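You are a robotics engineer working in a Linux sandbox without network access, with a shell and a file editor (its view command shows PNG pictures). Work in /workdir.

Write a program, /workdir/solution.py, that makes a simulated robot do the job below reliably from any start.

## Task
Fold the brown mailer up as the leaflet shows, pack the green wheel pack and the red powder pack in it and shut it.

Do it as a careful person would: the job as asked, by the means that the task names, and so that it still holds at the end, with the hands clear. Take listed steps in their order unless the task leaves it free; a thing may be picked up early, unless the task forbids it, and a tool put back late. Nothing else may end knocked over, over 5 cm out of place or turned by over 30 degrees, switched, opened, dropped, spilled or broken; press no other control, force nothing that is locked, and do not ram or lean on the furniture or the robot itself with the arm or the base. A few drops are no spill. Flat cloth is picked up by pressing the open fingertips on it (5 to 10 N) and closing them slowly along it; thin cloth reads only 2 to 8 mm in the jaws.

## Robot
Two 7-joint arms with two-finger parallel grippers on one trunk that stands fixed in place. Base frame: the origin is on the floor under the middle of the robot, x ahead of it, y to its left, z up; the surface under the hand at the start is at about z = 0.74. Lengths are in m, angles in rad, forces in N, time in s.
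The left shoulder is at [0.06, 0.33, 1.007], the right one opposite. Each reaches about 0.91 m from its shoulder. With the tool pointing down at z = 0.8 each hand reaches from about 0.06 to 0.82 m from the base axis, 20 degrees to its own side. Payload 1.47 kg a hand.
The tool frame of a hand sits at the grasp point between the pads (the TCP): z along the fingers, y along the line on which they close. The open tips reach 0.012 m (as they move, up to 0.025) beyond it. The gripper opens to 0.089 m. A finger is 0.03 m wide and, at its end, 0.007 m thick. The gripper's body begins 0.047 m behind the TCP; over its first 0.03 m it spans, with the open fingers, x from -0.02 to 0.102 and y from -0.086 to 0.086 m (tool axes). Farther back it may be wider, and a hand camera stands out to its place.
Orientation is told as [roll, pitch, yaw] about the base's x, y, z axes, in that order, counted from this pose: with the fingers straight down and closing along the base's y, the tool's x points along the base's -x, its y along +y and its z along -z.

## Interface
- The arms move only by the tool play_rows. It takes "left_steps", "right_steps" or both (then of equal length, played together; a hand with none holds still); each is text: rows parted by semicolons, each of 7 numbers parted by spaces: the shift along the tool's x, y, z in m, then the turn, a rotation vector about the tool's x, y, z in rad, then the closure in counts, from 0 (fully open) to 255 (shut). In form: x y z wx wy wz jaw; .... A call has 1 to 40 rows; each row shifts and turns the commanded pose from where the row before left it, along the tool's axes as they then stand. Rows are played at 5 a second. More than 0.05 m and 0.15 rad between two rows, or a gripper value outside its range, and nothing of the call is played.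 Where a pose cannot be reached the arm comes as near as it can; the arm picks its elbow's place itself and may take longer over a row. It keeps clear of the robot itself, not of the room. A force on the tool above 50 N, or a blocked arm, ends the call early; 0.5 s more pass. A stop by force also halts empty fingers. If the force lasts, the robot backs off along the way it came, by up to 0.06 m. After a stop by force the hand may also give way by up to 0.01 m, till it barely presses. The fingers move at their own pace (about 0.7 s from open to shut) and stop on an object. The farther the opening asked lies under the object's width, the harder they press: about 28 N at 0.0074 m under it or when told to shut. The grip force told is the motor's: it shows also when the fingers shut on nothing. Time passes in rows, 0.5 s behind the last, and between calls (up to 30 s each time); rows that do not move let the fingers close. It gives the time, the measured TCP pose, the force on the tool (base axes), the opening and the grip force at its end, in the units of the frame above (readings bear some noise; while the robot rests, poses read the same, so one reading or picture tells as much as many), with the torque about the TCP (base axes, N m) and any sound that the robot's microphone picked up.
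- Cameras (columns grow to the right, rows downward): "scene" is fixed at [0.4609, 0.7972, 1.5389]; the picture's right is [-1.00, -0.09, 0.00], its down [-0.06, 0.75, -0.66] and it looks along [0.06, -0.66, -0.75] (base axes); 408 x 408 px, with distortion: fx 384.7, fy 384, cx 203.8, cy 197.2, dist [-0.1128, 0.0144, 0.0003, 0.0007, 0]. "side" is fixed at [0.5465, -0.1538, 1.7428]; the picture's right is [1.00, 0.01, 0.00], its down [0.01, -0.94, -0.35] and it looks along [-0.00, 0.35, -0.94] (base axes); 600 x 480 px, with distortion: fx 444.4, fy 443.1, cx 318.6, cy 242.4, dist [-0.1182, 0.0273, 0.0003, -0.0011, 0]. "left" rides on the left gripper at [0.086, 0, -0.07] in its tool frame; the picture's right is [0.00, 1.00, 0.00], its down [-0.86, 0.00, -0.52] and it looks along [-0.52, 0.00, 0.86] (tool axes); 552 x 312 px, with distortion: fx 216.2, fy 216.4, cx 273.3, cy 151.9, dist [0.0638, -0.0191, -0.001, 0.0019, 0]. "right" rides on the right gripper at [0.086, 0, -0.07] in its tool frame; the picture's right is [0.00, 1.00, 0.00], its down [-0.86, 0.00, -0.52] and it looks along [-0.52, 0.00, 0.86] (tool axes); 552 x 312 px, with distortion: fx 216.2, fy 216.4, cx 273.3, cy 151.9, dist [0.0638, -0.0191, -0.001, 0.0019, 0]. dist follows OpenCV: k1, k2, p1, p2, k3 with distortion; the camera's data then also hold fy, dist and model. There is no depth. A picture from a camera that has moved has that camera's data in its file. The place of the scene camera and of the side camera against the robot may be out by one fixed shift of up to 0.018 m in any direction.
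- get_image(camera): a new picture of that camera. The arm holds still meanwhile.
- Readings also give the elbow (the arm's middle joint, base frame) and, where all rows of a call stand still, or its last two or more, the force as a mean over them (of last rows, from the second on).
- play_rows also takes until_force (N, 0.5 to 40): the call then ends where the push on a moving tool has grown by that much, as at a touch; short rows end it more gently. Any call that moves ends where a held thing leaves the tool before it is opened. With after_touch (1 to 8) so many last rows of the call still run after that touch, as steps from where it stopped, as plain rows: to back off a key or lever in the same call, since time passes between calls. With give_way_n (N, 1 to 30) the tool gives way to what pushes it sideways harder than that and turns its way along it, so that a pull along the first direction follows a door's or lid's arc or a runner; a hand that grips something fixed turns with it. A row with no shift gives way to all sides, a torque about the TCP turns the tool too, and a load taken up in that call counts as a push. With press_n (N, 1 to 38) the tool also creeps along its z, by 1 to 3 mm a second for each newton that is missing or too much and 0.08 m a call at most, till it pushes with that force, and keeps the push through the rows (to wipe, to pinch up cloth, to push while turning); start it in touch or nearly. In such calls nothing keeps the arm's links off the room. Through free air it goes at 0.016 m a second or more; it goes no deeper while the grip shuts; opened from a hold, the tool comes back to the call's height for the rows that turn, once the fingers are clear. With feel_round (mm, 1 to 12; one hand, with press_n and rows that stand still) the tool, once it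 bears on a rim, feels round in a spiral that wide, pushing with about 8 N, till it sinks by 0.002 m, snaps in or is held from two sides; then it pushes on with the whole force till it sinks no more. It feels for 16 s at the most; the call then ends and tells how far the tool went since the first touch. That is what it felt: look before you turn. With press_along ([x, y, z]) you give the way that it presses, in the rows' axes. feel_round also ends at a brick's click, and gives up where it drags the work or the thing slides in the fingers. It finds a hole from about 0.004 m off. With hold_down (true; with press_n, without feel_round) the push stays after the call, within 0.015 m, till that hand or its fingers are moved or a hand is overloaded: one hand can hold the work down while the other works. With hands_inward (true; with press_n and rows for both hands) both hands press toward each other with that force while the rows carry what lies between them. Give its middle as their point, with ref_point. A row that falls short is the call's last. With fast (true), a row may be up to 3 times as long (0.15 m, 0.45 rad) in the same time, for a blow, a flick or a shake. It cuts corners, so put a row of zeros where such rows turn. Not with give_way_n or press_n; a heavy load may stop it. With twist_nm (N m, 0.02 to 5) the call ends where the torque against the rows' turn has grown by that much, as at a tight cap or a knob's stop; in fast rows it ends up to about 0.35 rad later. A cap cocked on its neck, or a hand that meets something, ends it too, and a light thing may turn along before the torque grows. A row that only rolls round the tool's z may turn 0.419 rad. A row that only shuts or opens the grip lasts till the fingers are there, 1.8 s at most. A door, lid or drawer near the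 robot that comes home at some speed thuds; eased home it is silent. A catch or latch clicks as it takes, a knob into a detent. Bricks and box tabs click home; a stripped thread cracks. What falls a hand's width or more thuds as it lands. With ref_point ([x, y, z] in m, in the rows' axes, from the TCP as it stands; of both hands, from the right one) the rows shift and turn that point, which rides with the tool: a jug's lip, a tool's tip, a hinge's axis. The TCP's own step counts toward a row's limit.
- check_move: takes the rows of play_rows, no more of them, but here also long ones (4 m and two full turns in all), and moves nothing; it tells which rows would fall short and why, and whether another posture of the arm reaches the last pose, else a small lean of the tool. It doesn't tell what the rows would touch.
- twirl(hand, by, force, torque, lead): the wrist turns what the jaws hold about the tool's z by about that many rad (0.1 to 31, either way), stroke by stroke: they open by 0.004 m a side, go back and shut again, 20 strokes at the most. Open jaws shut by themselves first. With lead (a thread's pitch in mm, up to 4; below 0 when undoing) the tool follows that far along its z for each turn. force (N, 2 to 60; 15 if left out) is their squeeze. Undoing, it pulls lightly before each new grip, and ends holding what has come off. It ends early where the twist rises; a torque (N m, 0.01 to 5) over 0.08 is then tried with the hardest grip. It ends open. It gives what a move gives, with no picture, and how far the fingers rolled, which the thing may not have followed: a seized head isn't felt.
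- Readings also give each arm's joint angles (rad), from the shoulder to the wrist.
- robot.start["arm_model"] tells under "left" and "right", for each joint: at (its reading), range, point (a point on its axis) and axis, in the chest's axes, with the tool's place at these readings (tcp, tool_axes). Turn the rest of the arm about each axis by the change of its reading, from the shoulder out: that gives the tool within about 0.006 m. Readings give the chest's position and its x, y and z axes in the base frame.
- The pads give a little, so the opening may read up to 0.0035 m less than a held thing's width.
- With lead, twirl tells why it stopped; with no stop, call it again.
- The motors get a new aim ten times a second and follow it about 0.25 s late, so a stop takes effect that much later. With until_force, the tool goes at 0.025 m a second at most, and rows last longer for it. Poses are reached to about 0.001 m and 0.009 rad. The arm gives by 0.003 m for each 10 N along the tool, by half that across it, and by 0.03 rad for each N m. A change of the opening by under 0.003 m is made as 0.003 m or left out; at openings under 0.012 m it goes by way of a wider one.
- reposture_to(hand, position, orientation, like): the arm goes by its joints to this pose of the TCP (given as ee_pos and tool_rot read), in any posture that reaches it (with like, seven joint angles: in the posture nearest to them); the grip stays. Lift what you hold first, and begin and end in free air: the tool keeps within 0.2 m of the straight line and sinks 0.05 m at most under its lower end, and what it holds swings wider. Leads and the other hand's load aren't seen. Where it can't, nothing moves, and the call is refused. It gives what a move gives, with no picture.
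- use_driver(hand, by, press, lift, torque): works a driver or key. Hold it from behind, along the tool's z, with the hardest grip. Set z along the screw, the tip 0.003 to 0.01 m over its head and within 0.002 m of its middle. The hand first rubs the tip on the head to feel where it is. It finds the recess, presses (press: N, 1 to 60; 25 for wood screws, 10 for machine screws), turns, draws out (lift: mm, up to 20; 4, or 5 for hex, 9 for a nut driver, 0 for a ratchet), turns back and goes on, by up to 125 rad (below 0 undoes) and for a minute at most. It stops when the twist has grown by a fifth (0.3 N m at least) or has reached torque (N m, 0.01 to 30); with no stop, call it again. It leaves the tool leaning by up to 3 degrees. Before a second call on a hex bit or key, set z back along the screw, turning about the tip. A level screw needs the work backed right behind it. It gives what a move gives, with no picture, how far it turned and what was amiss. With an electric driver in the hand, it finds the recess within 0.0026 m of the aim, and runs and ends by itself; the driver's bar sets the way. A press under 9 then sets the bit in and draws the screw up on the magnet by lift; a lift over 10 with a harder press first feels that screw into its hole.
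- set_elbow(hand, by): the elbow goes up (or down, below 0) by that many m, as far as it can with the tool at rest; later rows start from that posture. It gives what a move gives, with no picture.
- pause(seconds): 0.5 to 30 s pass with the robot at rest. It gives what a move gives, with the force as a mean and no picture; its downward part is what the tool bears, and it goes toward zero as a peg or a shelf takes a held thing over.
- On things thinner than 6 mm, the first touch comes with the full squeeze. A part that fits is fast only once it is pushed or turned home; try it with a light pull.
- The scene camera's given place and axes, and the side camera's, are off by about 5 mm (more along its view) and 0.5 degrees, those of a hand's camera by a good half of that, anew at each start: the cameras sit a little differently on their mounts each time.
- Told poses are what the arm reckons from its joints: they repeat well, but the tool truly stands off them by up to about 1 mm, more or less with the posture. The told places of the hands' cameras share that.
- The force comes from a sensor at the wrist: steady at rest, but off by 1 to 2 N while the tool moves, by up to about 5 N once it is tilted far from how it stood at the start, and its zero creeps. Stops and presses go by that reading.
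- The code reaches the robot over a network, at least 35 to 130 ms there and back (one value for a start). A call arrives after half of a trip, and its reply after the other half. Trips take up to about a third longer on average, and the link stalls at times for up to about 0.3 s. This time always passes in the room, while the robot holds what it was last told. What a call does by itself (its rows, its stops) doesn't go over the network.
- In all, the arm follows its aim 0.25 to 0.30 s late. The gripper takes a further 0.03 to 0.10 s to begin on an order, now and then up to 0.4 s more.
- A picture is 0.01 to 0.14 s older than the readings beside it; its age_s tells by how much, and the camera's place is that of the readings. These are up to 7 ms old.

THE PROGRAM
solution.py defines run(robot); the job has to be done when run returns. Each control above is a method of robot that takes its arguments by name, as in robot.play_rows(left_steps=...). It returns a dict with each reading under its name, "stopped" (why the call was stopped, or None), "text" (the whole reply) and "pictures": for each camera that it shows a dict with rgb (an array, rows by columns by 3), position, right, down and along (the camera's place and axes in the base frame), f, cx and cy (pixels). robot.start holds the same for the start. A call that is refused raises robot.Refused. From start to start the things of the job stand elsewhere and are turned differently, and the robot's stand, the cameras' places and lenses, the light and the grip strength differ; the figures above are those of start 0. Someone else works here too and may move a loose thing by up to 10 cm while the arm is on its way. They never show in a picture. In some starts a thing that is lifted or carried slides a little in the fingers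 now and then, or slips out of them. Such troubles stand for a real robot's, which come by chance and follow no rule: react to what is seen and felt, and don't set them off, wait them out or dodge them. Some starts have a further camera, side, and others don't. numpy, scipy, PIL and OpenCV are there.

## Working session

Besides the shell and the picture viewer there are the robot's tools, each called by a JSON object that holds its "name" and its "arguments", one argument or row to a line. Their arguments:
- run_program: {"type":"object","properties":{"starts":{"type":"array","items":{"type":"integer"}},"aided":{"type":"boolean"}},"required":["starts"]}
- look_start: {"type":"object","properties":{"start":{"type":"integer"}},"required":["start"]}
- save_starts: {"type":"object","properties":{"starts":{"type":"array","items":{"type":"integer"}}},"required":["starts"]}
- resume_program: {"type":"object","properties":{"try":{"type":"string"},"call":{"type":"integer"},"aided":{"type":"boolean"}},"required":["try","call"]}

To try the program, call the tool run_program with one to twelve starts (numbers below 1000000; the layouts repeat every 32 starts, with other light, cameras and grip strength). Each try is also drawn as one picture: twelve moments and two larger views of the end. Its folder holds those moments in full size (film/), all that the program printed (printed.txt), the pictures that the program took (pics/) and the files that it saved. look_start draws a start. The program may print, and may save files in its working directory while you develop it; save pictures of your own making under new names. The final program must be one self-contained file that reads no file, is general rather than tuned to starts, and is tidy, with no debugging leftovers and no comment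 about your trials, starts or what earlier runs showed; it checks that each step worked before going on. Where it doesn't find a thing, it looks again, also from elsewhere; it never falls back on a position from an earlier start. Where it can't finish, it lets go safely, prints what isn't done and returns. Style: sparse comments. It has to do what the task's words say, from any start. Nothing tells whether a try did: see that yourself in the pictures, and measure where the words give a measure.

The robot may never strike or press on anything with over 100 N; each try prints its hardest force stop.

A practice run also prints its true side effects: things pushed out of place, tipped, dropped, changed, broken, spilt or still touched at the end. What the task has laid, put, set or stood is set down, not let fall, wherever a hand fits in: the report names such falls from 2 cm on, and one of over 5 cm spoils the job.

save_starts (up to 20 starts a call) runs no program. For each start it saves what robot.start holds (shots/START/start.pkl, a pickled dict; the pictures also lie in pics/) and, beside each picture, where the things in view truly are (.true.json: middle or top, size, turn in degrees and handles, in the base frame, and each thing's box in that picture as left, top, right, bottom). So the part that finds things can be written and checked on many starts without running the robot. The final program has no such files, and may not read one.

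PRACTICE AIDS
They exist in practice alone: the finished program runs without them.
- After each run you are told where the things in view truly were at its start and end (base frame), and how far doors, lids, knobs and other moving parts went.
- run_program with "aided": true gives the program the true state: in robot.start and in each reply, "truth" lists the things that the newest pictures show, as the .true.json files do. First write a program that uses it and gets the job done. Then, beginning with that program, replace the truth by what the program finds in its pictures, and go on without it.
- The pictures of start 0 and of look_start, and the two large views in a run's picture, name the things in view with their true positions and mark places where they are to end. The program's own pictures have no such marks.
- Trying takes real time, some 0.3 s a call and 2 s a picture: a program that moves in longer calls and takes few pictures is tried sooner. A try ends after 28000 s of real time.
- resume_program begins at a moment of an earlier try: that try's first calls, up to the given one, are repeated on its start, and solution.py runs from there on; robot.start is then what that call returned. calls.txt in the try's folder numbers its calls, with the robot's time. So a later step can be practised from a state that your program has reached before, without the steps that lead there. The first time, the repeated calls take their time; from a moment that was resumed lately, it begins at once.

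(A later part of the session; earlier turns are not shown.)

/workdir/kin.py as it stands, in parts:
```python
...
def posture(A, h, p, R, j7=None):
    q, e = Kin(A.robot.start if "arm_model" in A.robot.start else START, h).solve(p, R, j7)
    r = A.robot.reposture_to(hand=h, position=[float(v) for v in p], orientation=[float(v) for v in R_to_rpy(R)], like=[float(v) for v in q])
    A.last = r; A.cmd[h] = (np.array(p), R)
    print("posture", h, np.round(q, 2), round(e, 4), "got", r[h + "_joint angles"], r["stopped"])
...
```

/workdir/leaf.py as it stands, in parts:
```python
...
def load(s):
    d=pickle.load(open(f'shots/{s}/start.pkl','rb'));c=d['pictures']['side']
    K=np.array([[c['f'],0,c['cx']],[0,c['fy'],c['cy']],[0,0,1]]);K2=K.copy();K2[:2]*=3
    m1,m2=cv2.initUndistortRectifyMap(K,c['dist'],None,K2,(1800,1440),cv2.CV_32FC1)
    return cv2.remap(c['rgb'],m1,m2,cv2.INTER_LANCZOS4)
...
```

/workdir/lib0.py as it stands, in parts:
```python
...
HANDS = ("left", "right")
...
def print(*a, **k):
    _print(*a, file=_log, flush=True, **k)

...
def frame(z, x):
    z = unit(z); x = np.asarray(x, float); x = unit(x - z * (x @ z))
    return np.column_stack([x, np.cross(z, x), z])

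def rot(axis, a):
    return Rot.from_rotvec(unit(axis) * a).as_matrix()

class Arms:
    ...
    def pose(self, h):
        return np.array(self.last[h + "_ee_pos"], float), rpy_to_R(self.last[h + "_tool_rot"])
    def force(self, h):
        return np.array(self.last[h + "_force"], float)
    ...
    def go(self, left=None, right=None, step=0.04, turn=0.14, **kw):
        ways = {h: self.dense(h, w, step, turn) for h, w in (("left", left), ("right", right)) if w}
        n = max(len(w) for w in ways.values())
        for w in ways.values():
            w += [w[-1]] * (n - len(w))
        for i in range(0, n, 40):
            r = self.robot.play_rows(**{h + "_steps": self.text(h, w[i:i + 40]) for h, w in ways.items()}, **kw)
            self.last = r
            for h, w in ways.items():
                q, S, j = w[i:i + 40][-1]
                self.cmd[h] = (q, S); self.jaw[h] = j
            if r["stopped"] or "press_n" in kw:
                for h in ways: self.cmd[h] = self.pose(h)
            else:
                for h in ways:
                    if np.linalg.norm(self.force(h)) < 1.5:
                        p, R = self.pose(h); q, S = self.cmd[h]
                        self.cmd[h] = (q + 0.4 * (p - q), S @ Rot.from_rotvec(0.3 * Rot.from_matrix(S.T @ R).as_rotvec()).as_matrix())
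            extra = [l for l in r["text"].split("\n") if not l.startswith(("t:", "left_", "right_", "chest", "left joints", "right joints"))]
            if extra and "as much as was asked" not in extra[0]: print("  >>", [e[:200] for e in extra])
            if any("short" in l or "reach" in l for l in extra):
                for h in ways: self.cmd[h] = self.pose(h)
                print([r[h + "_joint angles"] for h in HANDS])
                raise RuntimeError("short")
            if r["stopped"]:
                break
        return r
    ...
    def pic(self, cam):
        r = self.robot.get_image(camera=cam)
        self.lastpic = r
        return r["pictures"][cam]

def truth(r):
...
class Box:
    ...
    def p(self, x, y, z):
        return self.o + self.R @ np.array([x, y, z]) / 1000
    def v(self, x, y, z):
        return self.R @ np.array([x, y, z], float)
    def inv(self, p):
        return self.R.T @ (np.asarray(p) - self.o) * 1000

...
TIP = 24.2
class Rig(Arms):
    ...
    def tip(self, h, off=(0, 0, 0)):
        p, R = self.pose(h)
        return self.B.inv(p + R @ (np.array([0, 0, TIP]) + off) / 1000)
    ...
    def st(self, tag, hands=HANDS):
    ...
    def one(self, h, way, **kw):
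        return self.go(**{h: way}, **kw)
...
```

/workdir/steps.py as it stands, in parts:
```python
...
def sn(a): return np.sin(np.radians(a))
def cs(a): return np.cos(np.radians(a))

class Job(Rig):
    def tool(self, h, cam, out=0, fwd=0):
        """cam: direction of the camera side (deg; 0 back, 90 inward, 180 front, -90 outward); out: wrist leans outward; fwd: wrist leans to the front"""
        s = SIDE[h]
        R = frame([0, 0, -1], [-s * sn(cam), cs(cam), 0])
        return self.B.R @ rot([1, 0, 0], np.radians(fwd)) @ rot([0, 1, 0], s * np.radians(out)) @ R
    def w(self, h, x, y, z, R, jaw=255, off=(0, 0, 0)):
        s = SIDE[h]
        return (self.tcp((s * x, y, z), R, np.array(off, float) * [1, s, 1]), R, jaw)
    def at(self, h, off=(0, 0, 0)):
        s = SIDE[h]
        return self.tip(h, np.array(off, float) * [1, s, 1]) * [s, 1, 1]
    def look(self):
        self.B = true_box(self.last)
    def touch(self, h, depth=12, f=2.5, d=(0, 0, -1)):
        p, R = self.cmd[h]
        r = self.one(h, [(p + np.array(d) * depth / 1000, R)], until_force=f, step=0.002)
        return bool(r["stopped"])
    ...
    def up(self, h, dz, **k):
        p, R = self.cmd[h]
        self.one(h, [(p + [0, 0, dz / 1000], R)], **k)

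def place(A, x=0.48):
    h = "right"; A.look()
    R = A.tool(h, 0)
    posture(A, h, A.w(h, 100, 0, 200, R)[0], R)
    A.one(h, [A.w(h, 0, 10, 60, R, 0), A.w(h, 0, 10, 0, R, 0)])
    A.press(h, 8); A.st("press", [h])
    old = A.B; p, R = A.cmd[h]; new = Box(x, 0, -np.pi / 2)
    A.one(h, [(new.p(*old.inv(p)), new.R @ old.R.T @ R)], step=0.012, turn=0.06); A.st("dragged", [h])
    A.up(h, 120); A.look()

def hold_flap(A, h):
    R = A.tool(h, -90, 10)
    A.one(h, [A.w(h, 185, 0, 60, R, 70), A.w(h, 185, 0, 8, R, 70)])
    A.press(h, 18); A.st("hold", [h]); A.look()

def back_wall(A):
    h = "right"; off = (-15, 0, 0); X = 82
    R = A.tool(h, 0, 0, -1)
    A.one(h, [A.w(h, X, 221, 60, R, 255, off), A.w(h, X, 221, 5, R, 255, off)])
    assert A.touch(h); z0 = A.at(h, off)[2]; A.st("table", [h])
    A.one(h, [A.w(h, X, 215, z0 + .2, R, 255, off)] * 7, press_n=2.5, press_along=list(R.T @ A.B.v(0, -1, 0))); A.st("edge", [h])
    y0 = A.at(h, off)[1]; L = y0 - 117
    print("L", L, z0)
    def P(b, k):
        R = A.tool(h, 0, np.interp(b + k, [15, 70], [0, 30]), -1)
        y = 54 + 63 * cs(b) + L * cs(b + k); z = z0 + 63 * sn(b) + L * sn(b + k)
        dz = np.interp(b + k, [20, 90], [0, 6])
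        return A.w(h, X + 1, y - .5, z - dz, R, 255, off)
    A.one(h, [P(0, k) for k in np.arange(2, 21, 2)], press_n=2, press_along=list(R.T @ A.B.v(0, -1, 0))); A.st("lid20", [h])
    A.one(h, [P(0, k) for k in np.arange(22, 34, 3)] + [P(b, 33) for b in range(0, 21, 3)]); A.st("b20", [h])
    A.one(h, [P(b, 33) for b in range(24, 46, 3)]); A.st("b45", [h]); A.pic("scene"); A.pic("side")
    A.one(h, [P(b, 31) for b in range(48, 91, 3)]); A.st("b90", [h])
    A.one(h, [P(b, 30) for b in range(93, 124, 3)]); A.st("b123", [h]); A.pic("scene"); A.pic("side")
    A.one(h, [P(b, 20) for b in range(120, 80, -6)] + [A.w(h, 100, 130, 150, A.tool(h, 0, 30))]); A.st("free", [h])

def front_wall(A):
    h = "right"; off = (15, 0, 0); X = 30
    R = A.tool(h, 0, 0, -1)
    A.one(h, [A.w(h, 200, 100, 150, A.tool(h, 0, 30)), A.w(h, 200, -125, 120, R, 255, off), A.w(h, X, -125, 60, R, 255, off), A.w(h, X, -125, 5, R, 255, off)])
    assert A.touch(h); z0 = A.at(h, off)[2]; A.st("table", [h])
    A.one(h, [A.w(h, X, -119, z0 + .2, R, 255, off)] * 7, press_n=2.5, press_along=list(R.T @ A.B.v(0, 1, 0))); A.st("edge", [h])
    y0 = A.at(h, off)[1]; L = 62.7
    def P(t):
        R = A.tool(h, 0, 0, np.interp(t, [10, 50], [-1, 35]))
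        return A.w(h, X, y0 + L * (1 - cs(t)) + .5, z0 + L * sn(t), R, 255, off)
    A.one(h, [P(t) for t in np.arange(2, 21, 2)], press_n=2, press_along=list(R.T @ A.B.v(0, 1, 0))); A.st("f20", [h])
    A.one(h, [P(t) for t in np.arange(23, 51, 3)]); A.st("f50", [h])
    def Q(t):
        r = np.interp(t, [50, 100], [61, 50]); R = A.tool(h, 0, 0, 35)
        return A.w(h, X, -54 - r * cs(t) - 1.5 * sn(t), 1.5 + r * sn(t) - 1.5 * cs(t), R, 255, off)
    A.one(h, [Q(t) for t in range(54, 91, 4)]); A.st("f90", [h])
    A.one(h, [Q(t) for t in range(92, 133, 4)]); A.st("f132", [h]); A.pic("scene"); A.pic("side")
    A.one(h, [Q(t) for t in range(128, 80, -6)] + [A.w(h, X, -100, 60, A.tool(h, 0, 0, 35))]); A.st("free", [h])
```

View /workdir/start0/pics/000_scene.png

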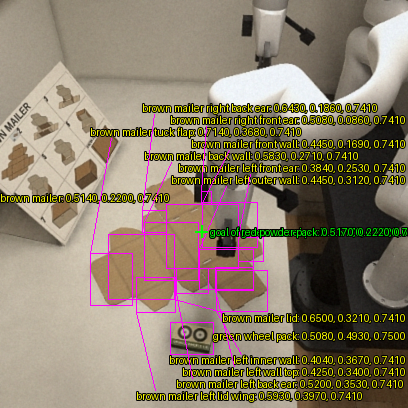

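View /workdir/v/templ.png

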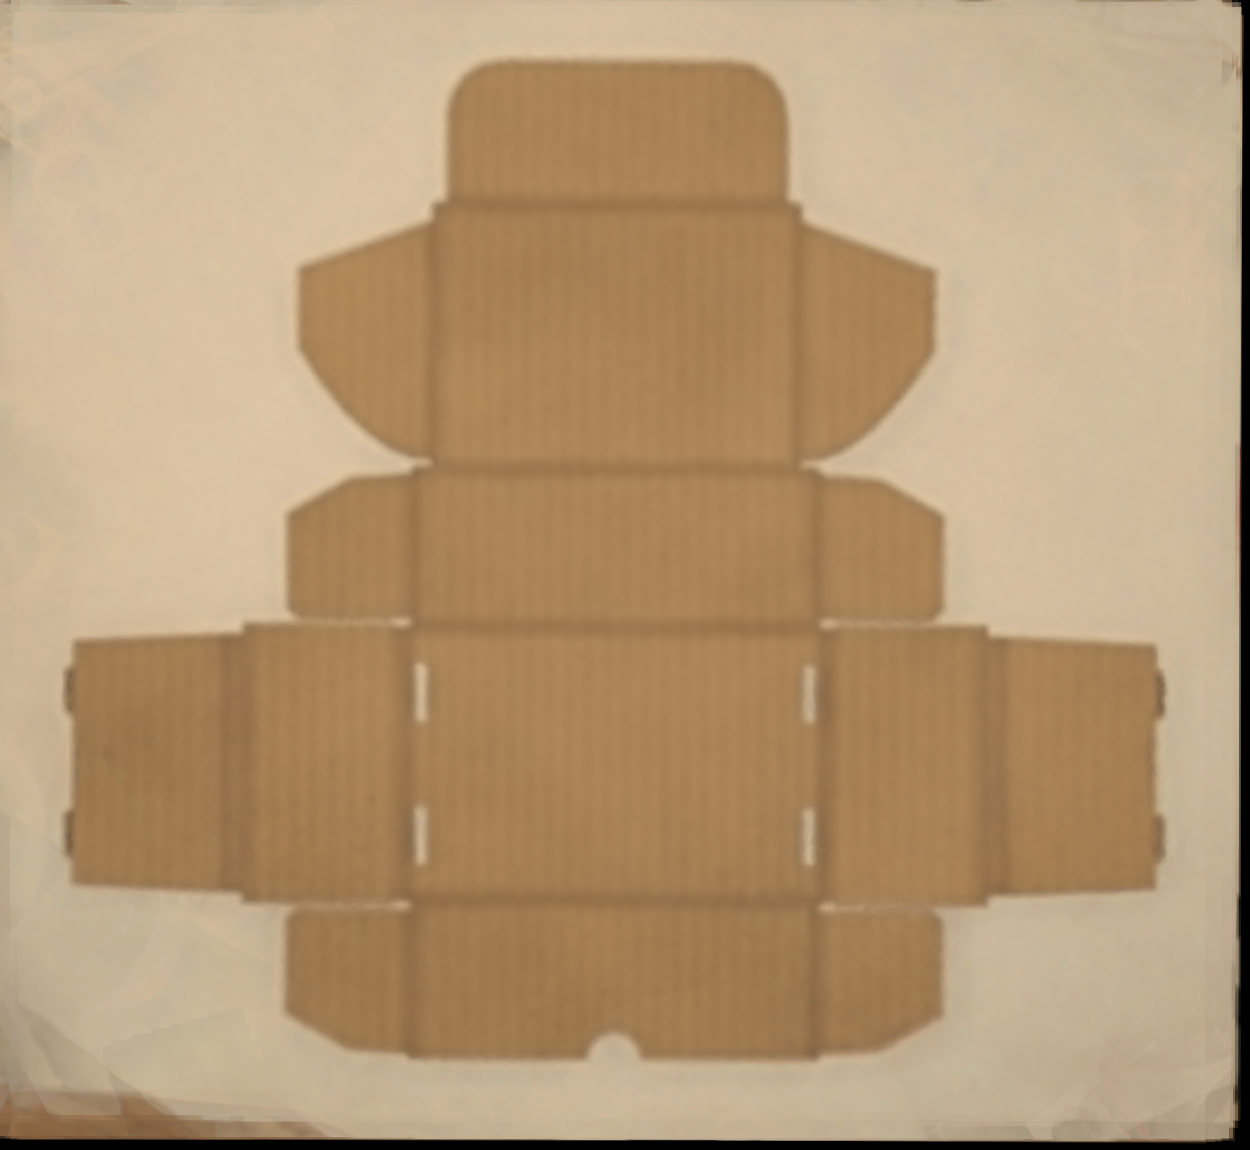

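```bash
cd /workdir; python3 -c "
import json
d=json.load(open('shots/17/pics/000_side.true.json'))
print(type(d))
L=d if isinstance(d,list) else d.get('things',d)
for t in L: print(t)
" | cut -c1-420; ls v runs; cat last.sh mk.sh mont.py camlib.py
```

```text
<class 'dict'>
{'name': 'brown mailer', 'centre': [0.545, 0.072, 0.741], 'size': [0.166, 0.108, 0.003], 'yaw': -84.0, 'tilt': 0, 'foot_top_z': [0.74, 0.743], 'box': [277, 242, 366, 310]}
{'name': 'green wheel pack', 'centre': [0.649, 0.382, 0.75], 'size': [0.08, 0.048, 0.02], 'yaw': 95.0, 'tilt': 0, 'foot_top_z': [0.74, 0.76], 'box': [149, 230, 191, 260]}
{'name': 'brown mailer inside', 'top': [0.549, 0.073, 0.743], 'size': [0.122, 0.081], 'yaw': -84.0}
{'name': 'red powder pack', 'centre': [0.618, -0.227, 0.749], 'size': [0.072, 0.042, 0.018], 'yaw': -120.0, 'tilt': 0, 'foot_top_z': [0.74, 0.758], 'box': [436, 208, 476, 240]}
{'name': 'brown mailer right inner wall', 'centre': [0.563, -0.111, 0.741], 'handles': [[0.566, -0.134, 0.741]], 'moves': 'turns', 'axis': [-1.0, -0.1, 0.0], 'pivot': [0.56, -0.08, 0.741], 'now': 0.0, 'shut_open': [90.0, 0.0], 'box': [386, 232, 425, 283]}
{'name': 'brown mailer right wall top', 'centre': [0.56, -0.077, 0.741], 'moves': 'turns', 'axis': [-1.0, -0.1, 0.0], 'pivot': [0.56, -0.073, 0.741], 'now': 0.0, 'shut_open': [90.0, 0.0], 'box': [383, 236, 397, 284]}
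{'name': 'brown mailer right front ear', 'centre': [0.472, -0.039, 0.741], 'handles': [[0.477, -0.057, 0.741]], 'moves': 'turns', 'axis': [-1.0, -0.1, 0.0], 'pivot': [0.467, -0.016, 0.741], 'now': -0.0, 'shut_open': [90.0, 0.0], 'box': [365, 289, 392, 321]}
{'name': 'brown mailer right outer wall', 'centre': [0.557, -0.042, 0.741], 'moves': 'turns', 'axis': [-1.0, -0.1, 0.0], 'pivot': [0.554, -0.011, 0.741], 'now': -0.0, 'shut_open': [90.0, 0.0], 'box': [354, 235, 396, 292]}
{'name': 'brown mailer right back ear', 'centre': [0.639, -0.023, 0.741], 'handles': [[0.637, -0.041, 0.741]], 'moves': 'turns', 'axis': [-1.0, -0.1, 0.0], 'pivot': [0.639, 0.001, 0.741], 'now': 0.0, 'shut_open': [90.0, 0.0], 'box': [346, 213, 374, 241]}
{'name': 'brown mailer front wall', 'centre': [0.461, 0.064, 0.741], 'moves': 'turns', 'axis': [-0.1, 1.0, 0.0], 'pivot': [0.492, 0.067, 0.741], 'now': 0.0, 'shut_open': [90.0, 0.0], 'box': [289, 292, 371, 339]}
{'name': 'brown mailer right lid wing', 'centre': [0.724, -0.006, 0.741], 'handles': [[0.736, -0.028, 0.741]], 'moves': 'turns', 'axis': [-1.0, -0.1, 0.0], 'pivot': [0.719, 0.017, 0.741], 'now': 0.0, 'shut_open': [90.0, 0.0], 'box': [331, 172, 361, 214]}
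{'name': 'brown mailer back wall', 'centre': [0.631, 0.081, 0.741], 'moves': 'turns', 'axis': [0.1, -1.0, 0.0], 'pivot': [0.599, 0.078, 0.741], 'now': -0.0, 'shut_open': [90.0, 0.0], 'box': [271, 214, 352, 260]}
{'name': 'brown mailer lid', 'centre': [0.714, 0.089, 0.741], 'moves': 'turns', 'axis': [0.1, -1.0, 0.0], 'pivot': [0.662, 0.084, 0.741], 'now': -0.0, 'shut_open': [90.0, 0.0], 'box': [265, 169, 342, 230]}
{'name': 'brown mailer left front ear', 'centre': [0.452, 0.167, 0.741], 'handles': [[0.454, 0.186, 0.741]], 'moves': 'turns', 'axis': [1.0, 0.1, 0.0], 'pivot': [0.452, 0.143, 0.741], 'now': -0.0, 'shut_open': [90.0, 0.0], 'box': [267, 311, 295, 340]}
{'name': 'brown mailer left outer wall', 'centre': [0.534, 0.187, 0.741], 'moves': 'turns', 'axis': [1.0, 0.1, 0.0], 'pivot': [0.537, 0.155, 0.741], 'now': -0.0, 'shut_open': [90.0, 0.0], 'box': [247, 260, 288, 317]}
runs:
003_start21
004_start16
005_start16
006_start16
007_start16
008_start16
009_start16
010_start16
011_start16
012_start17

v:
a.png
b.png
side0.png
side1.png
templ.png
#!/bin/bash
ls -d /workdir/runs/*/ | sort -V | tail -1
#!/bin/bash
cat "$@" > /workdir/solution.py
import sys
from PIL import Image, ImageDraw
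# usage: mont.py out cols width files...
out,cols,w=sys.argv[1],int(sys.argv[2]),int(sys.argv[3])
ims=[]
for f in sys.argv[4:]:
    crop=None
    if '@' in f:
        f,c=f.split('@'); crop=tuple(int(x) for x in c.split(','))
    im=Image.open(f).convert('RGB')
    if crop: im=im.crop(crop)
    im=im.resize((w,int(im.height*w/im.width)),Image.LANCZOS)
    ImageDraw.Draw(im).text((4,4),f.split('/')[-1][:-4],fill=(255,0,0))
    ims.append(im)
rows=[ims[i:i+cols] for i in range(0,len(ims),cols)]
H=sum(max(i.height for i in r) for r in rows)
W=Image.new('RGB',(w*cols,H)); y=0
for r in rows:
    for k,i in enumerate(r): W.paste(i,(k*w,y))
    y+=max(i.height for i in r)
W.save(out)
import numpy as np, cv2
def project(cam,P):
    P=np.asarray(P,float)
    d=P-np.asarray(cam['position'])
    x=d@np.asarray(cam['right']); y=d@np.asarray(cam['down']); z=d@np.asarray(cam['along'])
    z=np.maximum(z,1e-6)
    x=x/z;y=y/z
    k1,k2,p1,p2,k3=cam.get('dist',[0]*5)
    r2=x*x+y*y
    g=1+k1*r2+k2*r2*r2+k3*r2**3
    u=x*g+2*p1*x*y+p2*(r2+2*x*x); v=y*g+p1*(r2+2*y*y)+2*p2*x*y
    u=np.where(r2>2.6,1e3,u)
    return np.stack([cam['f']*u+cam['cx'],cam.get('fy',cam['f'])*v+cam['cy']],-1)
def ortho(cam,pose,xs,ys,z):
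    X,Y=np.meshgrid(xs,ys)
    c,s=np.cos(pose[2]),np.sin(pose[2])
    P=np.stack([pose[0]+c*X-s*Y,pose[1]+s*X+c*Y,np.full_like(X,z)],-1)
    uv=project(cam,P).astype(np.float32)
    return cv2.remap(cam['rgb'],uv[...,0],uv[...,1],cv2.INTER_CUBIC)
```

```bash
cd /workdir; cat > exp/e7.py <<'EOF'
def run(robot):
    A = Job(robot); A.look()
    h = "right"
    R = A.tool(h, 0)
    posture(A, h, A.w(h, 100, 0, 200, R)[0], R)
    def trial(tag, jaw, n, d, yaw, step, fwd=0, mode="press"):
        A.look(); R = A.tool(h, 0, 0, fwd); off = (0, 0, -12 if jaw == 0 else 0)
        A.one(h, [A.w(h, 0, 30, 30, R, jaw, off), A.w(h, 0, 30, 12, R, jaw, off)])
        A.touch(h, 20)
        A.one(h, [A.cmd[h]] * 6, press_n=n, press_along=list(R.T @ [0, 0, -1]), hold_down=True)
        A.look(); old = A.B; p, R = A.pose(h); f0 = A.force(h)
        S = rot([0, 0, 1], yaw)
        A.one(h, [(p + [d[0], d[1], 0], S @ R)], step=step, turn=0.05, press_n=n, press_along=list(R.T @ [0, 0, -1]))
        q, R2 = A.pose(h); f1 = A.force(h); A.look(); new = A.B
        print(tag, "slip", np.round(new.inv(q) - old.inv(p), 1), "turn", round(np.degrees(new.yaw - old.yaw), 1), "of", round(np.degrees(yaw), 1), "F", f0, f1, "t", A.last["t"])
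        A.up(h, 25)
    trial("open8", 0, 8, (-0.03, -0.03), 0, 0.004)
    trial("open16", 0, 16, (-0.03, -0.03), 0, 0.004)
    trial("open8fast", 0, 8, (0.04, 0.04), 0, 0.012)
    trial("open16fast", 0, 16, (-0.04, -0.04), 0, 0.012)
    trial("open25fast", 0, 25, (0.04, 0.04), 0, 0.012)
    trial("shut8", 255, 8, (-0.03, -0.03), 0, 0.006)
    trial("shut16", 255, 16, (0.03, 0.03), 0, 0.006)
    trial("open10turn", 0, 10, (0, 0), 0.3, 0.006)
    trial("open20turn", 0, 20, (0, 0), -0.3, 0.006)
    trial("tilt10", 0, 10, (-0.03, -0.03), 0, 0.006, fwd=10)
EOF
./mk.sh lib0.py kin.py steps.py exp/e7.py
```

```text
(no output)
```

{"name": "run_program", "arguments": {
  "starts": [17],
  "aided": true
}}

```text
start 17: the program ran to its end; ended at 84 s after 51 calls; force stops 2, the hardest at 50 N; side effects: none; picture: runs/013_start17/film.png
truly, at the start (base frame, m): brown mailer middle [0.545, 0.072, 0.741], turned -84.0 degrees; green wheel pack middle [0.649, 0.382, 0.75], turned 95.0 degrees; brown mailer inside top [0.549, 0.073, 0.743], turned -84.0 degrees; red powder pack middle [0.618, -0.227, 0.749], turned -120.0 degrees; brown mailer right inner wall middle [0.563, -0.111, 0.741], turned to 0.0 degrees (shut 90.0, open 0.0); brown mailer right wall top middle [0.56, -0.077, 0.741], turned to 0.0 degrees (shut 90.0, open 0.0); brown mailer right front ear middle [0.472, -0.039, 0.741], turned to -0.0 degrees (shut 90.0, open 0.0); brown mailer right outer wall middle [0.557, -0.042, 0.741], turned to -0.0 degrees (shut 90.0, open 0.0); brown mailer right back ear middle [0.639, -0.023, 0.741], turned to 0.0 degrees (shut 90.0, open 0.0); brown mailer front wall middle [0.461, 0.064, 0.741], turned to 0.0 degrees (shut 90.0,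 open 0.0); brown mailer right lid wing middle [0.724, -0.006, 0.741], turned to 0.0 degrees (shut 90.0, open 0.0); brown mailer back wall middle [0.631, 0.081, 0.741], turned to -0.0 degrees (shut 90.0, open 0.0); brown mailer lid middle [0.714, 0.089, 0.741], turned to -0.0 degrees (shut 90.0, open 0.0); brown mailer left front ear middle [0.452, 0.167, 0.741], turned to -0.0 degrees (shut 90.0, open 0.0); brown mailer left outer wall middle [0.534, 0.187, 0.741], turned to -0.0 degrees (shut 90.0, open 0.0)
truly, at the end (base frame, m): brown mailer middle [0.507, 0.043, 0.742], turned -83.0 degrees; green wheel pack middle [0.649, 0.382, 0.75], turned 95.0 degrees; brown mailer inside top [0.511, 0.044, 0.743], turned -83.0 degrees; red powder pack middle [0.618, -0.227, 0.749], turned -120.0 degrees; brown mailer back wall middle [0.592, 0.054, 0.742], turned to 0.0 degrees (shut 90.0, open 0.0); brown mailer right outer wall middle [0.522, -0.071, 0.742], turned to 0.0 degrees (shut 90.0, open 0.0); brown mailer front wall middle [0.423, 0.032, 0.742], turned to 0.3 degrees (shut 90.0, open 0.0); brown mailer right back ear middle [0.604, -0.049, 0.742], turned to 0.8 degrees (shut 90.0, open 0.0); brown mailer left outer wall middle [0.492, 0.157, 0.742], turned to 0.2 degrees (shut 90.0, open 0.0); brown mailer left back ear middle [0.577, 0.157, 0.742], turned to 0.5 degrees (shut 90.0, open 0.0); brown mailer right front ear middle [0.437, -0.071, 0.742], turned to 0.6 degrees (shut 90.0, open 0.0); brown mailer right wall top middle [0.527, -0.105, 0.742], turned to -0.0 degrees (shut 90.0, open 0.0); brown mailer lid middle [0.675, 0.065, 0.742], turned to -0.0 degrees (shut 90.0, open 0.0); brown mailer left front ear middle [0.41, 0.135, 0.742], turned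 to 0.5 degrees (shut 90.0, open 0.0); brown mailer left wall top middle [0.488, 0.192, 0.742], turned to 0.0 degrees (shut 90.0, open 0.0); brown mailer right inner wall middle [0.531, -0.139, 0.742], turned to -0.0 degrees (shut 90.0, open 0.0)
truly, parts that move: brown mailer right inner wall turns from 90 (shut) to 0 (open) degrees: 0 at the start, -0.1 to 0 on the way, -0 at the end; brown mailer right wall top turns from 90 (shut) to 0 (open) degrees: 0 at the start, -0.1 to 0 on the way, -0 at the end; brown mailer right front ear turns from 90 (shut) to 0 (open) degrees: -0 at the start, -0 to 0.6 on the way, 0.6 at the end; brown mailer right outer wall turns from 90 (shut) to 0 (open) degrees: -0 at the start, -0 to 0.6 on the way, 0 at the end; brown mailer right back ear turns from 90 (shut) to 0 (open) degrees: 0 at the start, 0 to 0.8 on the way, 0.8 at the end; brown mailer front wall turns from 90 (shut) to 0 (open) degrees: 0 at the start, 0 to 0.3 on the way, 0.3 at the end; brown mailer right lid wing turns from 90 (shut) to 0 (open) degrees: 0 at the start, 0 to 0.1 on the way, 0.1 at the end; brown mailer back wall turns from 90 (shut) to 0 (open) degrees: -0 at the start, -0 to 0.1 on the way, 0 at the end
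```

```bash
cd /workdir; cut -c1-190 $(./last.sh)log.txt | grep -v '>>' ; grep '>>' $(./last.sh)log.txt | head -4
```

```text
posture right [ 0.55  0.38 -0.    1.56  0.    1.21  0.45] 0.0 got [0.571, 0.379, -0.028, 1.555, 0.012, 1.21, 0.436] None
open8 slip [11.  -6.8 -0.5] turn 0.4 of 0.0 F [-2.3 -1.9  7.8] [2.8 1.7 7.7] t 13.4
open16 slip [ 5.4 -1.4  0.1] turn -0.2 of 0.0 F [-5.6 -3.4 16.3] [-0.8  0.1  2. ] t 21.1
open8fast slip [-15.7  12.    0. ] turn 0.4 of 0.0 F [-1.6 -1.9  7.9] [-2.6 -2.5  8.3] t 28.7
open16fast slip [ 14.7 -10.1  -1.6] turn 1.4 of 0.0 F [-4.7 -3.8 16. ] [ 4.9  3.3 14.3] t 36.2
open25fast slip [0.  1.  0.5] turn 0.0 of 0.0 F [-7.4 -5.3 23.9] [-0.8 -1.5  2.4] t 43.2
shut8 slip [ 11.7 -15.3   0.1] turn 0.4 of 0.0 F [ 0.1 -0.3  6.9] [ 3.   2.4 10.8] t 51.4
shut16 slip [-9.7 12.4 -0.1] turn -0.4 of 0.0 F [-4.7 -4.4 15.7] [-4.4 -5.1 15. ] t 59.2
open10turn slip [-0.8  1.7 -0.7] turn 0.4 of 17.2 F [-3.1 -2.5  9.7] [0.8 0.  9.5] t 66.4
open20turn slip [ 1.   5.6 -2.4] turn 0.0 of -17.2 F [-6.4 -4.2 20. ] [ 2.3 -2.5 18. ] t 74.4
tilt10 slip [11.3 -6.8 -0.9] turn 0.8 of 0.0 F [-3.2 -2.2 10.4] [3.4 2.1 9.8] t 82.9
  >> ['stops so far: 1, the hardest at 50 N', 'stopped in row 7 (right hand): the force on the tool passed its limit at 50 N (the readings are from after the stop); the commanded pose is now the measured one']
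  >> ['stops so far: 1, the hardest at 50 N']
  >> ['stops so far: 1, the hardest at 50 N']
  >> ['stops so far: 1, the hardest at 50 N', "stopped in row 7 (right hand): the force on the tool changed by as much as was asked; the commanded pose now lies on the row's line, as far along as the tool got"]
```

```bash
cd /workdir
python3 - <<'EOF'
s=open('steps.py').read()
a=s.index('def place('); b=s.index('def hold_flap')
new='''PAIRS = [((131.5, -55), (-131.5, 55)), ((-131.5, -55), (131.5, 55)), ((-131.5, -55), (72, 214)), ((131.5, -55), (-72, 214))]
SHOULDER = {"left": np.array([0.06, 0.33]), "right": np.array([0.06, -0.33])}
def wrap(a): return (a + np.pi) % (2 * np.pi) - np.pi
def between(a, b, f):
    c = a.p(0, 60, 0) * (1 - f) + b.p(0, 60, 0) * f; yaw = a.yaw + f * wrap(b.yaw - a.yaw)
    o = c - rot([0, 0, 1], yaw) @ [0, 0.06, 0]
    return Box(o[0], o[1], yaw)

def plan_stroke(B, T):
    best = None
    for pair in PAIRS:
        for seats in (pair, pair[::-1]):
            for f in (1, .8, .6, .4):
                m = 1
                for g in np.linspace(0, f, 6):
                    C = between(B, T, g); P = [C.p(*(np.array(s) + 12 * np.sign(s)), 0) for s in seats]
                    m = min([m, P[0][1] - P[1][1] - 0.17] + [0.70 - np.linalg.norm(p[:2] - SHOULDER[h]) for p, h in zip(P, HANDS)])
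                if m > 0 and (best is None or f + m > best[0]): best = (f + m, seats, f)
    return best

def place(A, x=0.48):
    T = Box(x, 0, -np.pi / 2)
    for _ in range(3):
        A.look(); B = A.B
        if np.linalg.norm(B.o - T.o) < 0.012 and abs(wrap(B.yaw - T.yaw)) < 0.06: return
        _, seats, f = plan_stroke(B, T); print("stroke", seats, f)
        mid = between(B, T, f / 2)
        q = np.round(wrap(-mid.yaw) / (np.pi / 2)) * np.pi / 2
        half = np.abs(rot([0, 0, 1], q)[:2, :2]) @ [15, 6]
        def way(s, C, gap, z):
            R = C.R @ frame([0, 0, -1], [np.cos(q), np.sin(q), 0])
            return (C.p(*(np.array(s) + np.sign(s) * (half + gap)), z) - R[:, 2] * TIP / 1000, R, 255)
        z0 = {}
        for h, s in zip(HANDS, seats):
            w = way(s, B, 6, 120); posture(A, h, w[0], w[1])
            A.one(h, [way(s, B, 6, 6)]); A.touch(h); z0[h] = A.tip(h)[2]
        A.st("seated")
        A.go(**{h: [way(s, B, 1, z0[h])] + [way(s, between(B, T, g), 1, z0[h]) for g in np.linspace(0, f, 25)] for h, s in zip(HANDS, seats)})
        C = between(B, T, f); A.st("moved")
        A.go(**{h: [way(s, C, 6, z0[h] + 1), way(s, C, 6, 120)] for h, s in zip(HANDS, seats)})
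        A.look(); print("got", A.B.o, np.degrees(A.B.yaw), "want", C.o, np.degrees(C.yaw))

'''
open('steps.py','w').write(s[:a]+new+s[b:])
EOF
cat > exp/e6.py <<'EOF'
def run(robot):
    A = Job(robot); A.look()
    place(A); A.st("placed")
    R = A.tool("left", -90, 10)
    posture(A, "left", A.w("left", 185, 0, 120, R)[0], R)
    hold_flap(A, "left")
    back_wall(A)
    front_wall(A)
    A.pic("scene"); A.pic("side")
EOF
./mk.sh lib0.py kin.py steps.py exp/e6.py
```

```text
(no output)
```

{"name": "run_program", "arguments": {
  "starts": [17],
  "aided": true
}}

```text
start 17: the program crashed; ended at 61 s after 29 calls; force stops 0; side effects: ml box left inner is still touched; picture: runs/014_start17/film.png
truly, at the start (base frame, m): brown mailer middle [0.545, 0.072, 0.741], turned -84.0 degrees; green wheel pack middle [0.649, 0.382, 0.75], turned 95.0 degrees; brown mailer inside top [0.549, 0.073, 0.743], turned -84.0 degrees; red powder pack middle [0.618, -0.227, 0.749], turned -120.0 degrees; brown mailer right inner wall middle [0.563, -0.111, 0.741], turned to 0.0 degrees (shut 90.0, open 0.0); brown mailer right wall top middle [0.56, -0.077, 0.741], turned to 0.0 degrees (shut 90.0, open 0.0); brown mailer right front ear middle [0.472, -0.039, 0.741], turned to -0.0 degrees (shut 90.0, open 0.0); brown mailer right outer wall middle [0.557, -0.042, 0.741], turned to -0.0 degrees (shut 90.0, open 0.0); brown mailer right back ear middle [0.639, -0.023, 0.741], turned to 0.0 degrees (shut 90.0, open 0.0); brown mailer front wall middle [0.461, 0.064, 0.741], turned to 0.0 degrees (shut 90.0, open 0.0); brown mailer right lid wing middle [0.724, -0.006, 0.741], turned to 0.0 degrees (shut 90.0, open 0.0); brown mailer back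 wall middle [0.631, 0.081, 0.741], turned to -0.0 degrees (shut 90.0, open 0.0); brown mailer lid middle [0.714, 0.089, 0.741], turned to -0.0 degrees (shut 90.0, open 0.0); brown mailer left front ear middle [0.452, 0.167, 0.741], turned to -0.0 degrees (shut 90.0, open 0.0); brown mailer left outer wall middle [0.534, 0.187, 0.741], turned to -0.0 degrees (shut 90.0, open 0.0)
truly, at the end (base frame, m): brown mailer middle [0.483, -0.002, 0.742], turned -88.0 degrees; green wheel pack middle [0.649, 0.382, 0.75], turned 95.0 degrees; brown mailer inside top [0.487, -0.002, 0.743], turned -88.0 degrees; red powder pack middle [0.618, -0.227, 0.749], turned -120.0 degrees; brown mailer left inner wall middle [0.476, 0.182, 0.741], turned to 0.0 degrees (shut 90.0, open 0.0); brown mailer left wall top middle [0.477, 0.147, 0.741], turned to -0.0 degrees (shut 90.0, open 0.0); brown mailer front wall middle [0.398, -0.005, 0.742], turned to -0.1 degrees (shut 90.0, open 0.0); brown mailer left outer wall middle [0.479, 0.113, 0.742], turned to -0.0 degrees (shut 90.0, open 0.0); brown mailer right front ear middle [0.402, -0.109, 0.742], turned to 0.0 degrees (shut 90.0, open 0.0); brown mailer left back ear middle [0.563, 0.104, 0.742], turned to 0.0 degrees (shut 90.0, open 0.0); brown mailer left front ear middle [0.395, 0.098, 0.742], turned to 0.0 degrees (shut 90.0, open 0.0); brown mailer right outer wall middle [0.487, -0.117, 0.742], turned to -0.0 degrees (shut 90.0, open 0.0); brown mailer right wall top middle [0.488, -0.152, 0.742], turned to 0.0 degrees (shut 90.0, open 0.0); brown mailer left lid wing middle [0.649, 0.099, 0.742], turned to 0.1 degrees (shut 90.0, open 0.0); brown mailer right inner wall middle [0.489, -0.186, 0.742], turned to -0.0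 degrees (shut 90.0, open 0.0); brown mailer back wall middle [0.568, 0.001, 0.742], turned to -0.0 degrees (shut 90.0, open 0.0)
truly, parts that move: brown mailer right inner wall turns from 90 (shut) to 0 (open) degrees: 0 at the start, 0 to 0 on the way, -0 at the end; brown mailer right wall top turns from 90 (shut) to 0 (open) degrees: 0 at the start, 0 to 0 on the way, 0 at the end; brown mailer right front ear turns from 90 (shut) to 0 (open) degrees: -0 at the start, -0.1 to -0 on the way, 0 at the end; brown mailer right outer wall turns from 90 (shut) to 0 (open) degrees: -0 at the start, -0 to -0 on the way, -0 at the end; brown mailer right back ear turns from 90 (shut) to 0 (open) degrees: 0 at the start, 0 to 0 on the way, 0 at the end; brown mailer front wall turns from 90 (shut) to 0 (open) degrees: 0 at the start, -0.1 to 0 on the way, -0.1 at the end; brown mailer right lid wing turns from 90 (shut) to 0 (open) degrees: 0 at the start, 0 to 0 on the way, 0 at the end; brown mailer back wall turns from 90 (shut) to 0 (open) degrees: -0 at the start, -0 to -0 on the way, -0 at the end
Traceback (most recent call last):
  File "solution.py", line 321, in run
    front_wall(A)
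    ~~~~~~~~~~^^^
  File "solution.py", line 300, in front_wall
    assert A.touch(h); z0 = A.at(h, off)[2]; A.st("table", [h])
           ~~~~~~~^^^
AssertionError
```

```bash
cd /workdir; cut -c1-220 $(./last.sh)log.txt
```

```text
stroke ((-131.5, 55), (131.5, -55)) 1
posture left [ 0.2   0.37 -0.    1.81  0.    0.97  0.3 ] 0.0 got [0.187, 0.37, 0.01, 1.803, -0.009, 0.972, 0.305] None
posture right [ 0.54  0.17 -0.    2.08  0.    0.89  0.43] 0.0 got [0.468, 0.176, 0.07, 2.073, -0.012, 0.895, 0.44] None
seated     t=14 l[-143.3   75.8    0.3] F[ 0.2  0.3 -0.4] r[143.8 -75.9   0.4] F[ 0.4 -0.3  0.7] | M[0.545, 0.072, 0.741] y-84.0 t0 
moved      t=20 l[-65.7  13.    0.5] F[-1.1  0.7  0.2] r[ 195.  -155.8    2.9] F[-0.1  0.8  4.8] ERR2.7 | M[0.487, -0.001, 0.742] y-87.0 t0 
got [ 0.485 -0.003  0.74 ] -87.56732841750284 want [0.48 0.   0.74] -89.99999999999999
placed     t=21 l[-143.5   77.   120.6] F[0.3 0.4 0.3] r[137.1 -87.  120.1] F[ 0.3 -0.   0.2] | M[0.485, -0.003, 0.742] y-87.0 t0 
posture left [ 0.27 -0.02 -0.    2.33  0.24  0.78  1.72] 0.0 got [0.307, -0.014, -0.042, 2.332, 0.239, 0.784, 1.712] None
hold       t=31 l[-184.9    0.7    0.5] F[-0.8 -3.  18.3] ERR9.9 w65.9 | M[0.485, -0.003, 0.742] y-87.0 t0 
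table      t=35 r[ 81.2 235.9   0.8] F[ 0.2 -0.1  0.9] | M[0.485, -0.003, 0.742] y-87.0 t0 
edge       t=37 r[ 83.  226.    1.2] F[1.7 2.1 0.5] | M[0.483, -0.002, 0.742] y-88.0 t0 
L 94.00118668853509 1.0586781052286387
lid20      t=40 r[ 82.2 213.4  32. ] F[ 0.1 -0.1  0. ] | M[0.483, -0.002, 0.742] y-88.0 t0 
b20        t=43 r[ 83.5 187.8  91.2] F[ 0.2 -0.3  0.1] | M[0.483, -0.002, 0.742] y-88.0 t0 
b45        t=45 r[ 82.9 132.9 132. ] F[ 0.2 -0.3  0.5] | M[0.483, -0.002, 0.742] y-88.0 t0 
b90        t=49 r[ 82.7  20.4 138.8] F[ 0.3 -0.2  0.4] | M[0.483, -0.002, 0.742] y-88.0 t0 
b123       t=52 r[ 82.5 -49.7  90.4] F[ 0.3 -0.3  0.6] | M[0.483, -0.002, 0.742] y-88.0 t0 
free       t=55 r[ 99.5 130.7 150.1] F[-0.  -0.3  0.6] | M[0.483, -0.002, 0.742] y-88.0 t0 
```

View /workdir/runs/014_start17/film.png

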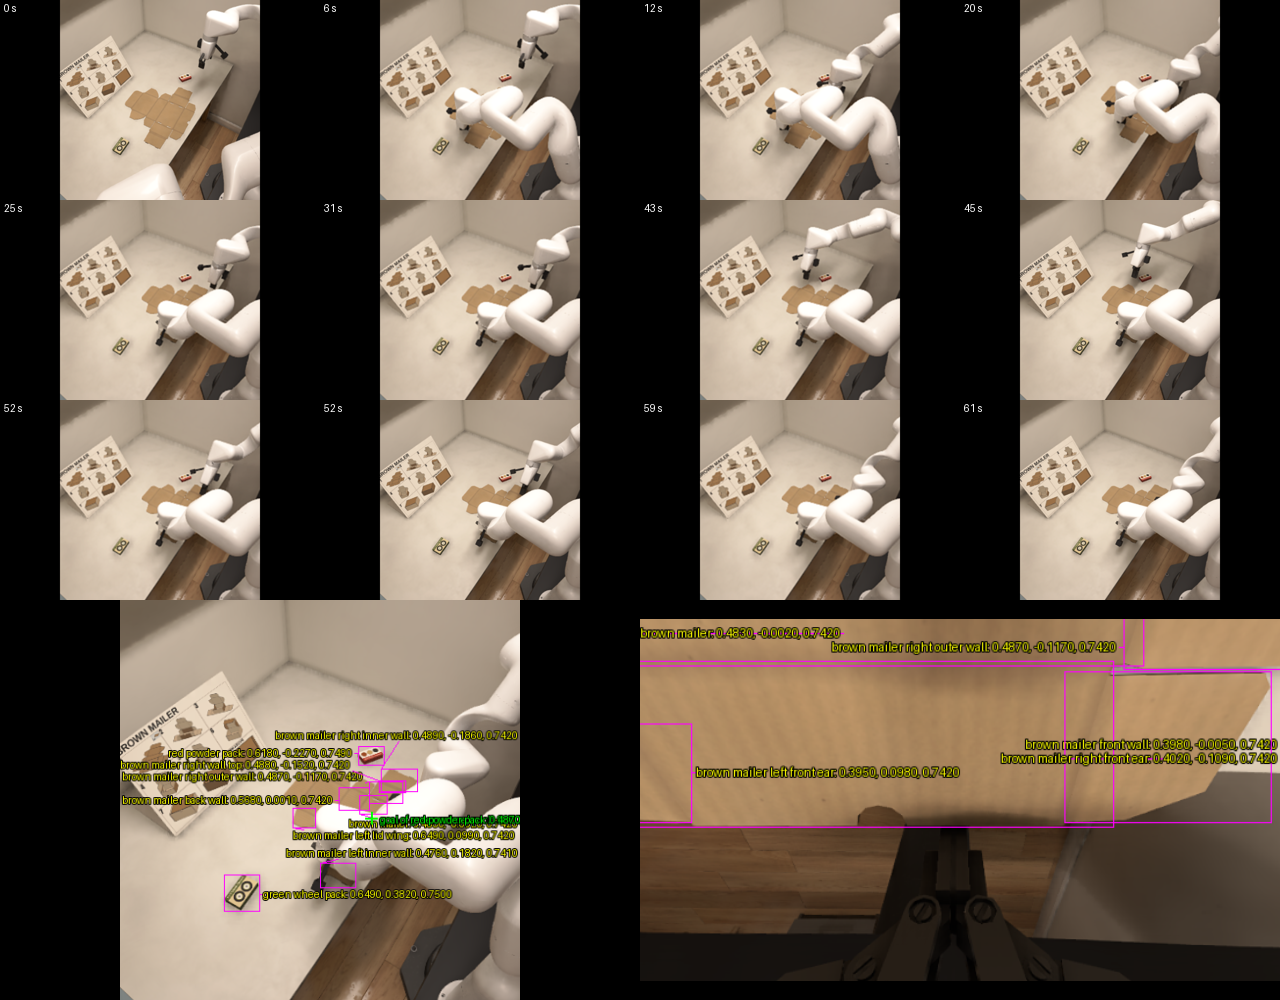

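```bash
cd /workdir; cat runs/014_start17/calls.txt | cut -c1-110 | head -40; cat tab.py | head -30
```

```text
1 3.2 s reposture_to
2 4.5 s play_rows
3 6.1 s play_rows
4 10.7 s reposture_to
5 11.9 s play_rows
6 13.6 s play_rows
7 19.5 s play_rows
8 21.1 s play_rows
9 23.6 s reposture_to
10 25.1 s play_rows
11 26.8 s play_rows
12 27.8 s play_rows
13 28.9 s play_rows
14 30.6 s play_rows
15 33.8 s play_rows
16 35.3 s play_rows
17 37.4 s play_rows
18 40.1 s play_rows
19 43.0 s play_rows
20 45.3 s play_rows
21 45.4 s get_image
22 45.6 s get_image
23 49.3 s play_rows
24 52.2 s play_rows
25 52.3 s get_image
26 52.5 s get_image
27 55.0 s play_rows
28 59.2 s play_rows
29 61.1 s play_rows
import pickle,numpy as np,cv2
from camlib import *
xs=np.arange(-0.65,0.75,0.004)[::-1];ys=np.arange(1.15,0.2,-0.004)
ims=[]
for s in range(32):
    d=pickle.load(open(f'shots/{s}/start.pkl','rb'))
    Y,X=np.meshgrid(xs,ys)
    uv=project(d['pictures']['side'],np.stack([X,Y,np.full_like(X,0.74)],-1)).astype(np.float32)
    o=cv2.remap(d['pictures']['side']['rgb'],uv[...,0],uv[...,1],cv2.INTER_LINEAR)
    for x in (0.3,0.4,0.5,0.8,0.9): 
        r=int((1.15-x)/0.004); o[r,::4]=(255,0,0) if x in(0.4,0.9) else (0,0,255)
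    o[::4,int(0.75/0.004)]=(255,0,0)
    cv2.putText(o,str(s),(5,20),0,0.6,(255,0,0),2); ims.append(o)
ims+= [ims[0]*0]*4
W=np.vstack([np.hstack(ims[i:i+6]) for i in range(0,36,6)])
cv2.imwrite('v/a.png',W[...,::-1])
```

```bash
cd /workdir; python3 - <<'EOF'
s=open('steps.py').read()
a=s.index('def back_wall('); b=s.index('def front_wall')
new='''def back_wall(A):
    h = "right"; off = (-15, 0, 0); X = 83; Y = 210; n = np.array([.34, .94, 0])
    R = A.tool(h, -20)
    A.one(h, [A.w(h, X + 2.5, Y + 7, 60, R, 255, off)]); A.pic("right")
    A.one(h, [A.w(h, X + 2.5, Y + 7, 5, R, 255, off)])
    assert A.touch(h); z0 = A.at(h, off)[2]; A.st("table", [h])
    A.one(h, [A.w(h, X + 2.5, Y + 7, z0 + .2, R, 255, off)])
    assert A.touch(h, 14, 2, -A.B.v(*n)); A.st("edge", [h])
    x0, y0, _ = A.at(h, off); L = y0 - 117
    print("L", L, z0, x0)
    def P(b, k):
        t = b + k
        R = A.tool(h, np.interp(t, [15, 50], [-20, 0]), np.interp(t, [15, 70], [0, 30]))
        y = 54 + 63 * cs(b) + L * cs(t); z = z0 + 63 * sn(b) + L * sn(t)
        dz = np.interp(t, [20, 90], [0, 6])
        return A.w(h, x0, y - np.interp(t, [0, 20], [1.5, 5]), z - dz, R, 255, off)
    A.one(h, [P(0, 0)] * 2); A.st("load", [h])
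    for ks in ((1, 2, 3), (4, 6, 8), (10, 12, 14), (16, 18, 20)):
        A.one(h, [P(0, k) for k in ks]); A.st("lid%d" % ks[-1], [h])
    A.one(h, [P(0, k) for k in np.arange(22, 34, 3)] + [P(b, 33) for b in range(0, 21, 3)]); A.st("b20", [h])
    A.one(h, [P(b, 33) for b in range(24, 46, 3)]); A.st("b45", [h]); A.pic("side")
    A.one(h, [P(b, 31) for b in range(48, 91, 3)]); A.st("b90", [h]); A.pic("side")
    A.one(h, [P(b, 30) for b in range(93, 124, 3)]); A.st("b123", [h]); A.pic("side")
    A.one(h, [P(b, 20) for b in range(120, 80, -6)] + [A.w(h, 100, 130, 150, A.tool(h, 0, 30))]); A.pic("side"); A.st("free", [h])

'''
open('steps.py','w').write(s[:a]+new+s[b:])
s=open('lib0.py').read()
s=s.replace('''        self.lastpic = r
''','''        self.lastpic = r
        if "truth" in r: self.last = dict(self.last, truth=r["truth"])
''')
s=s.replace('''if extra and "as much as was asked" not in extra[0]: print''','''extra = [e for e in extra if "as much as was asked" not in e and "stops so far" not in e]
            if extra: print''')
open('lib0.py','w').write(s)
EOF
cat > exp/e8.py <<'EOF'
def run(robot):
    A = Job(robot); A.look()
    back_wall(A)
EOF
./mk.sh lib0.py kin.py steps.py exp/e8.py
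```

```text
(no output)
```

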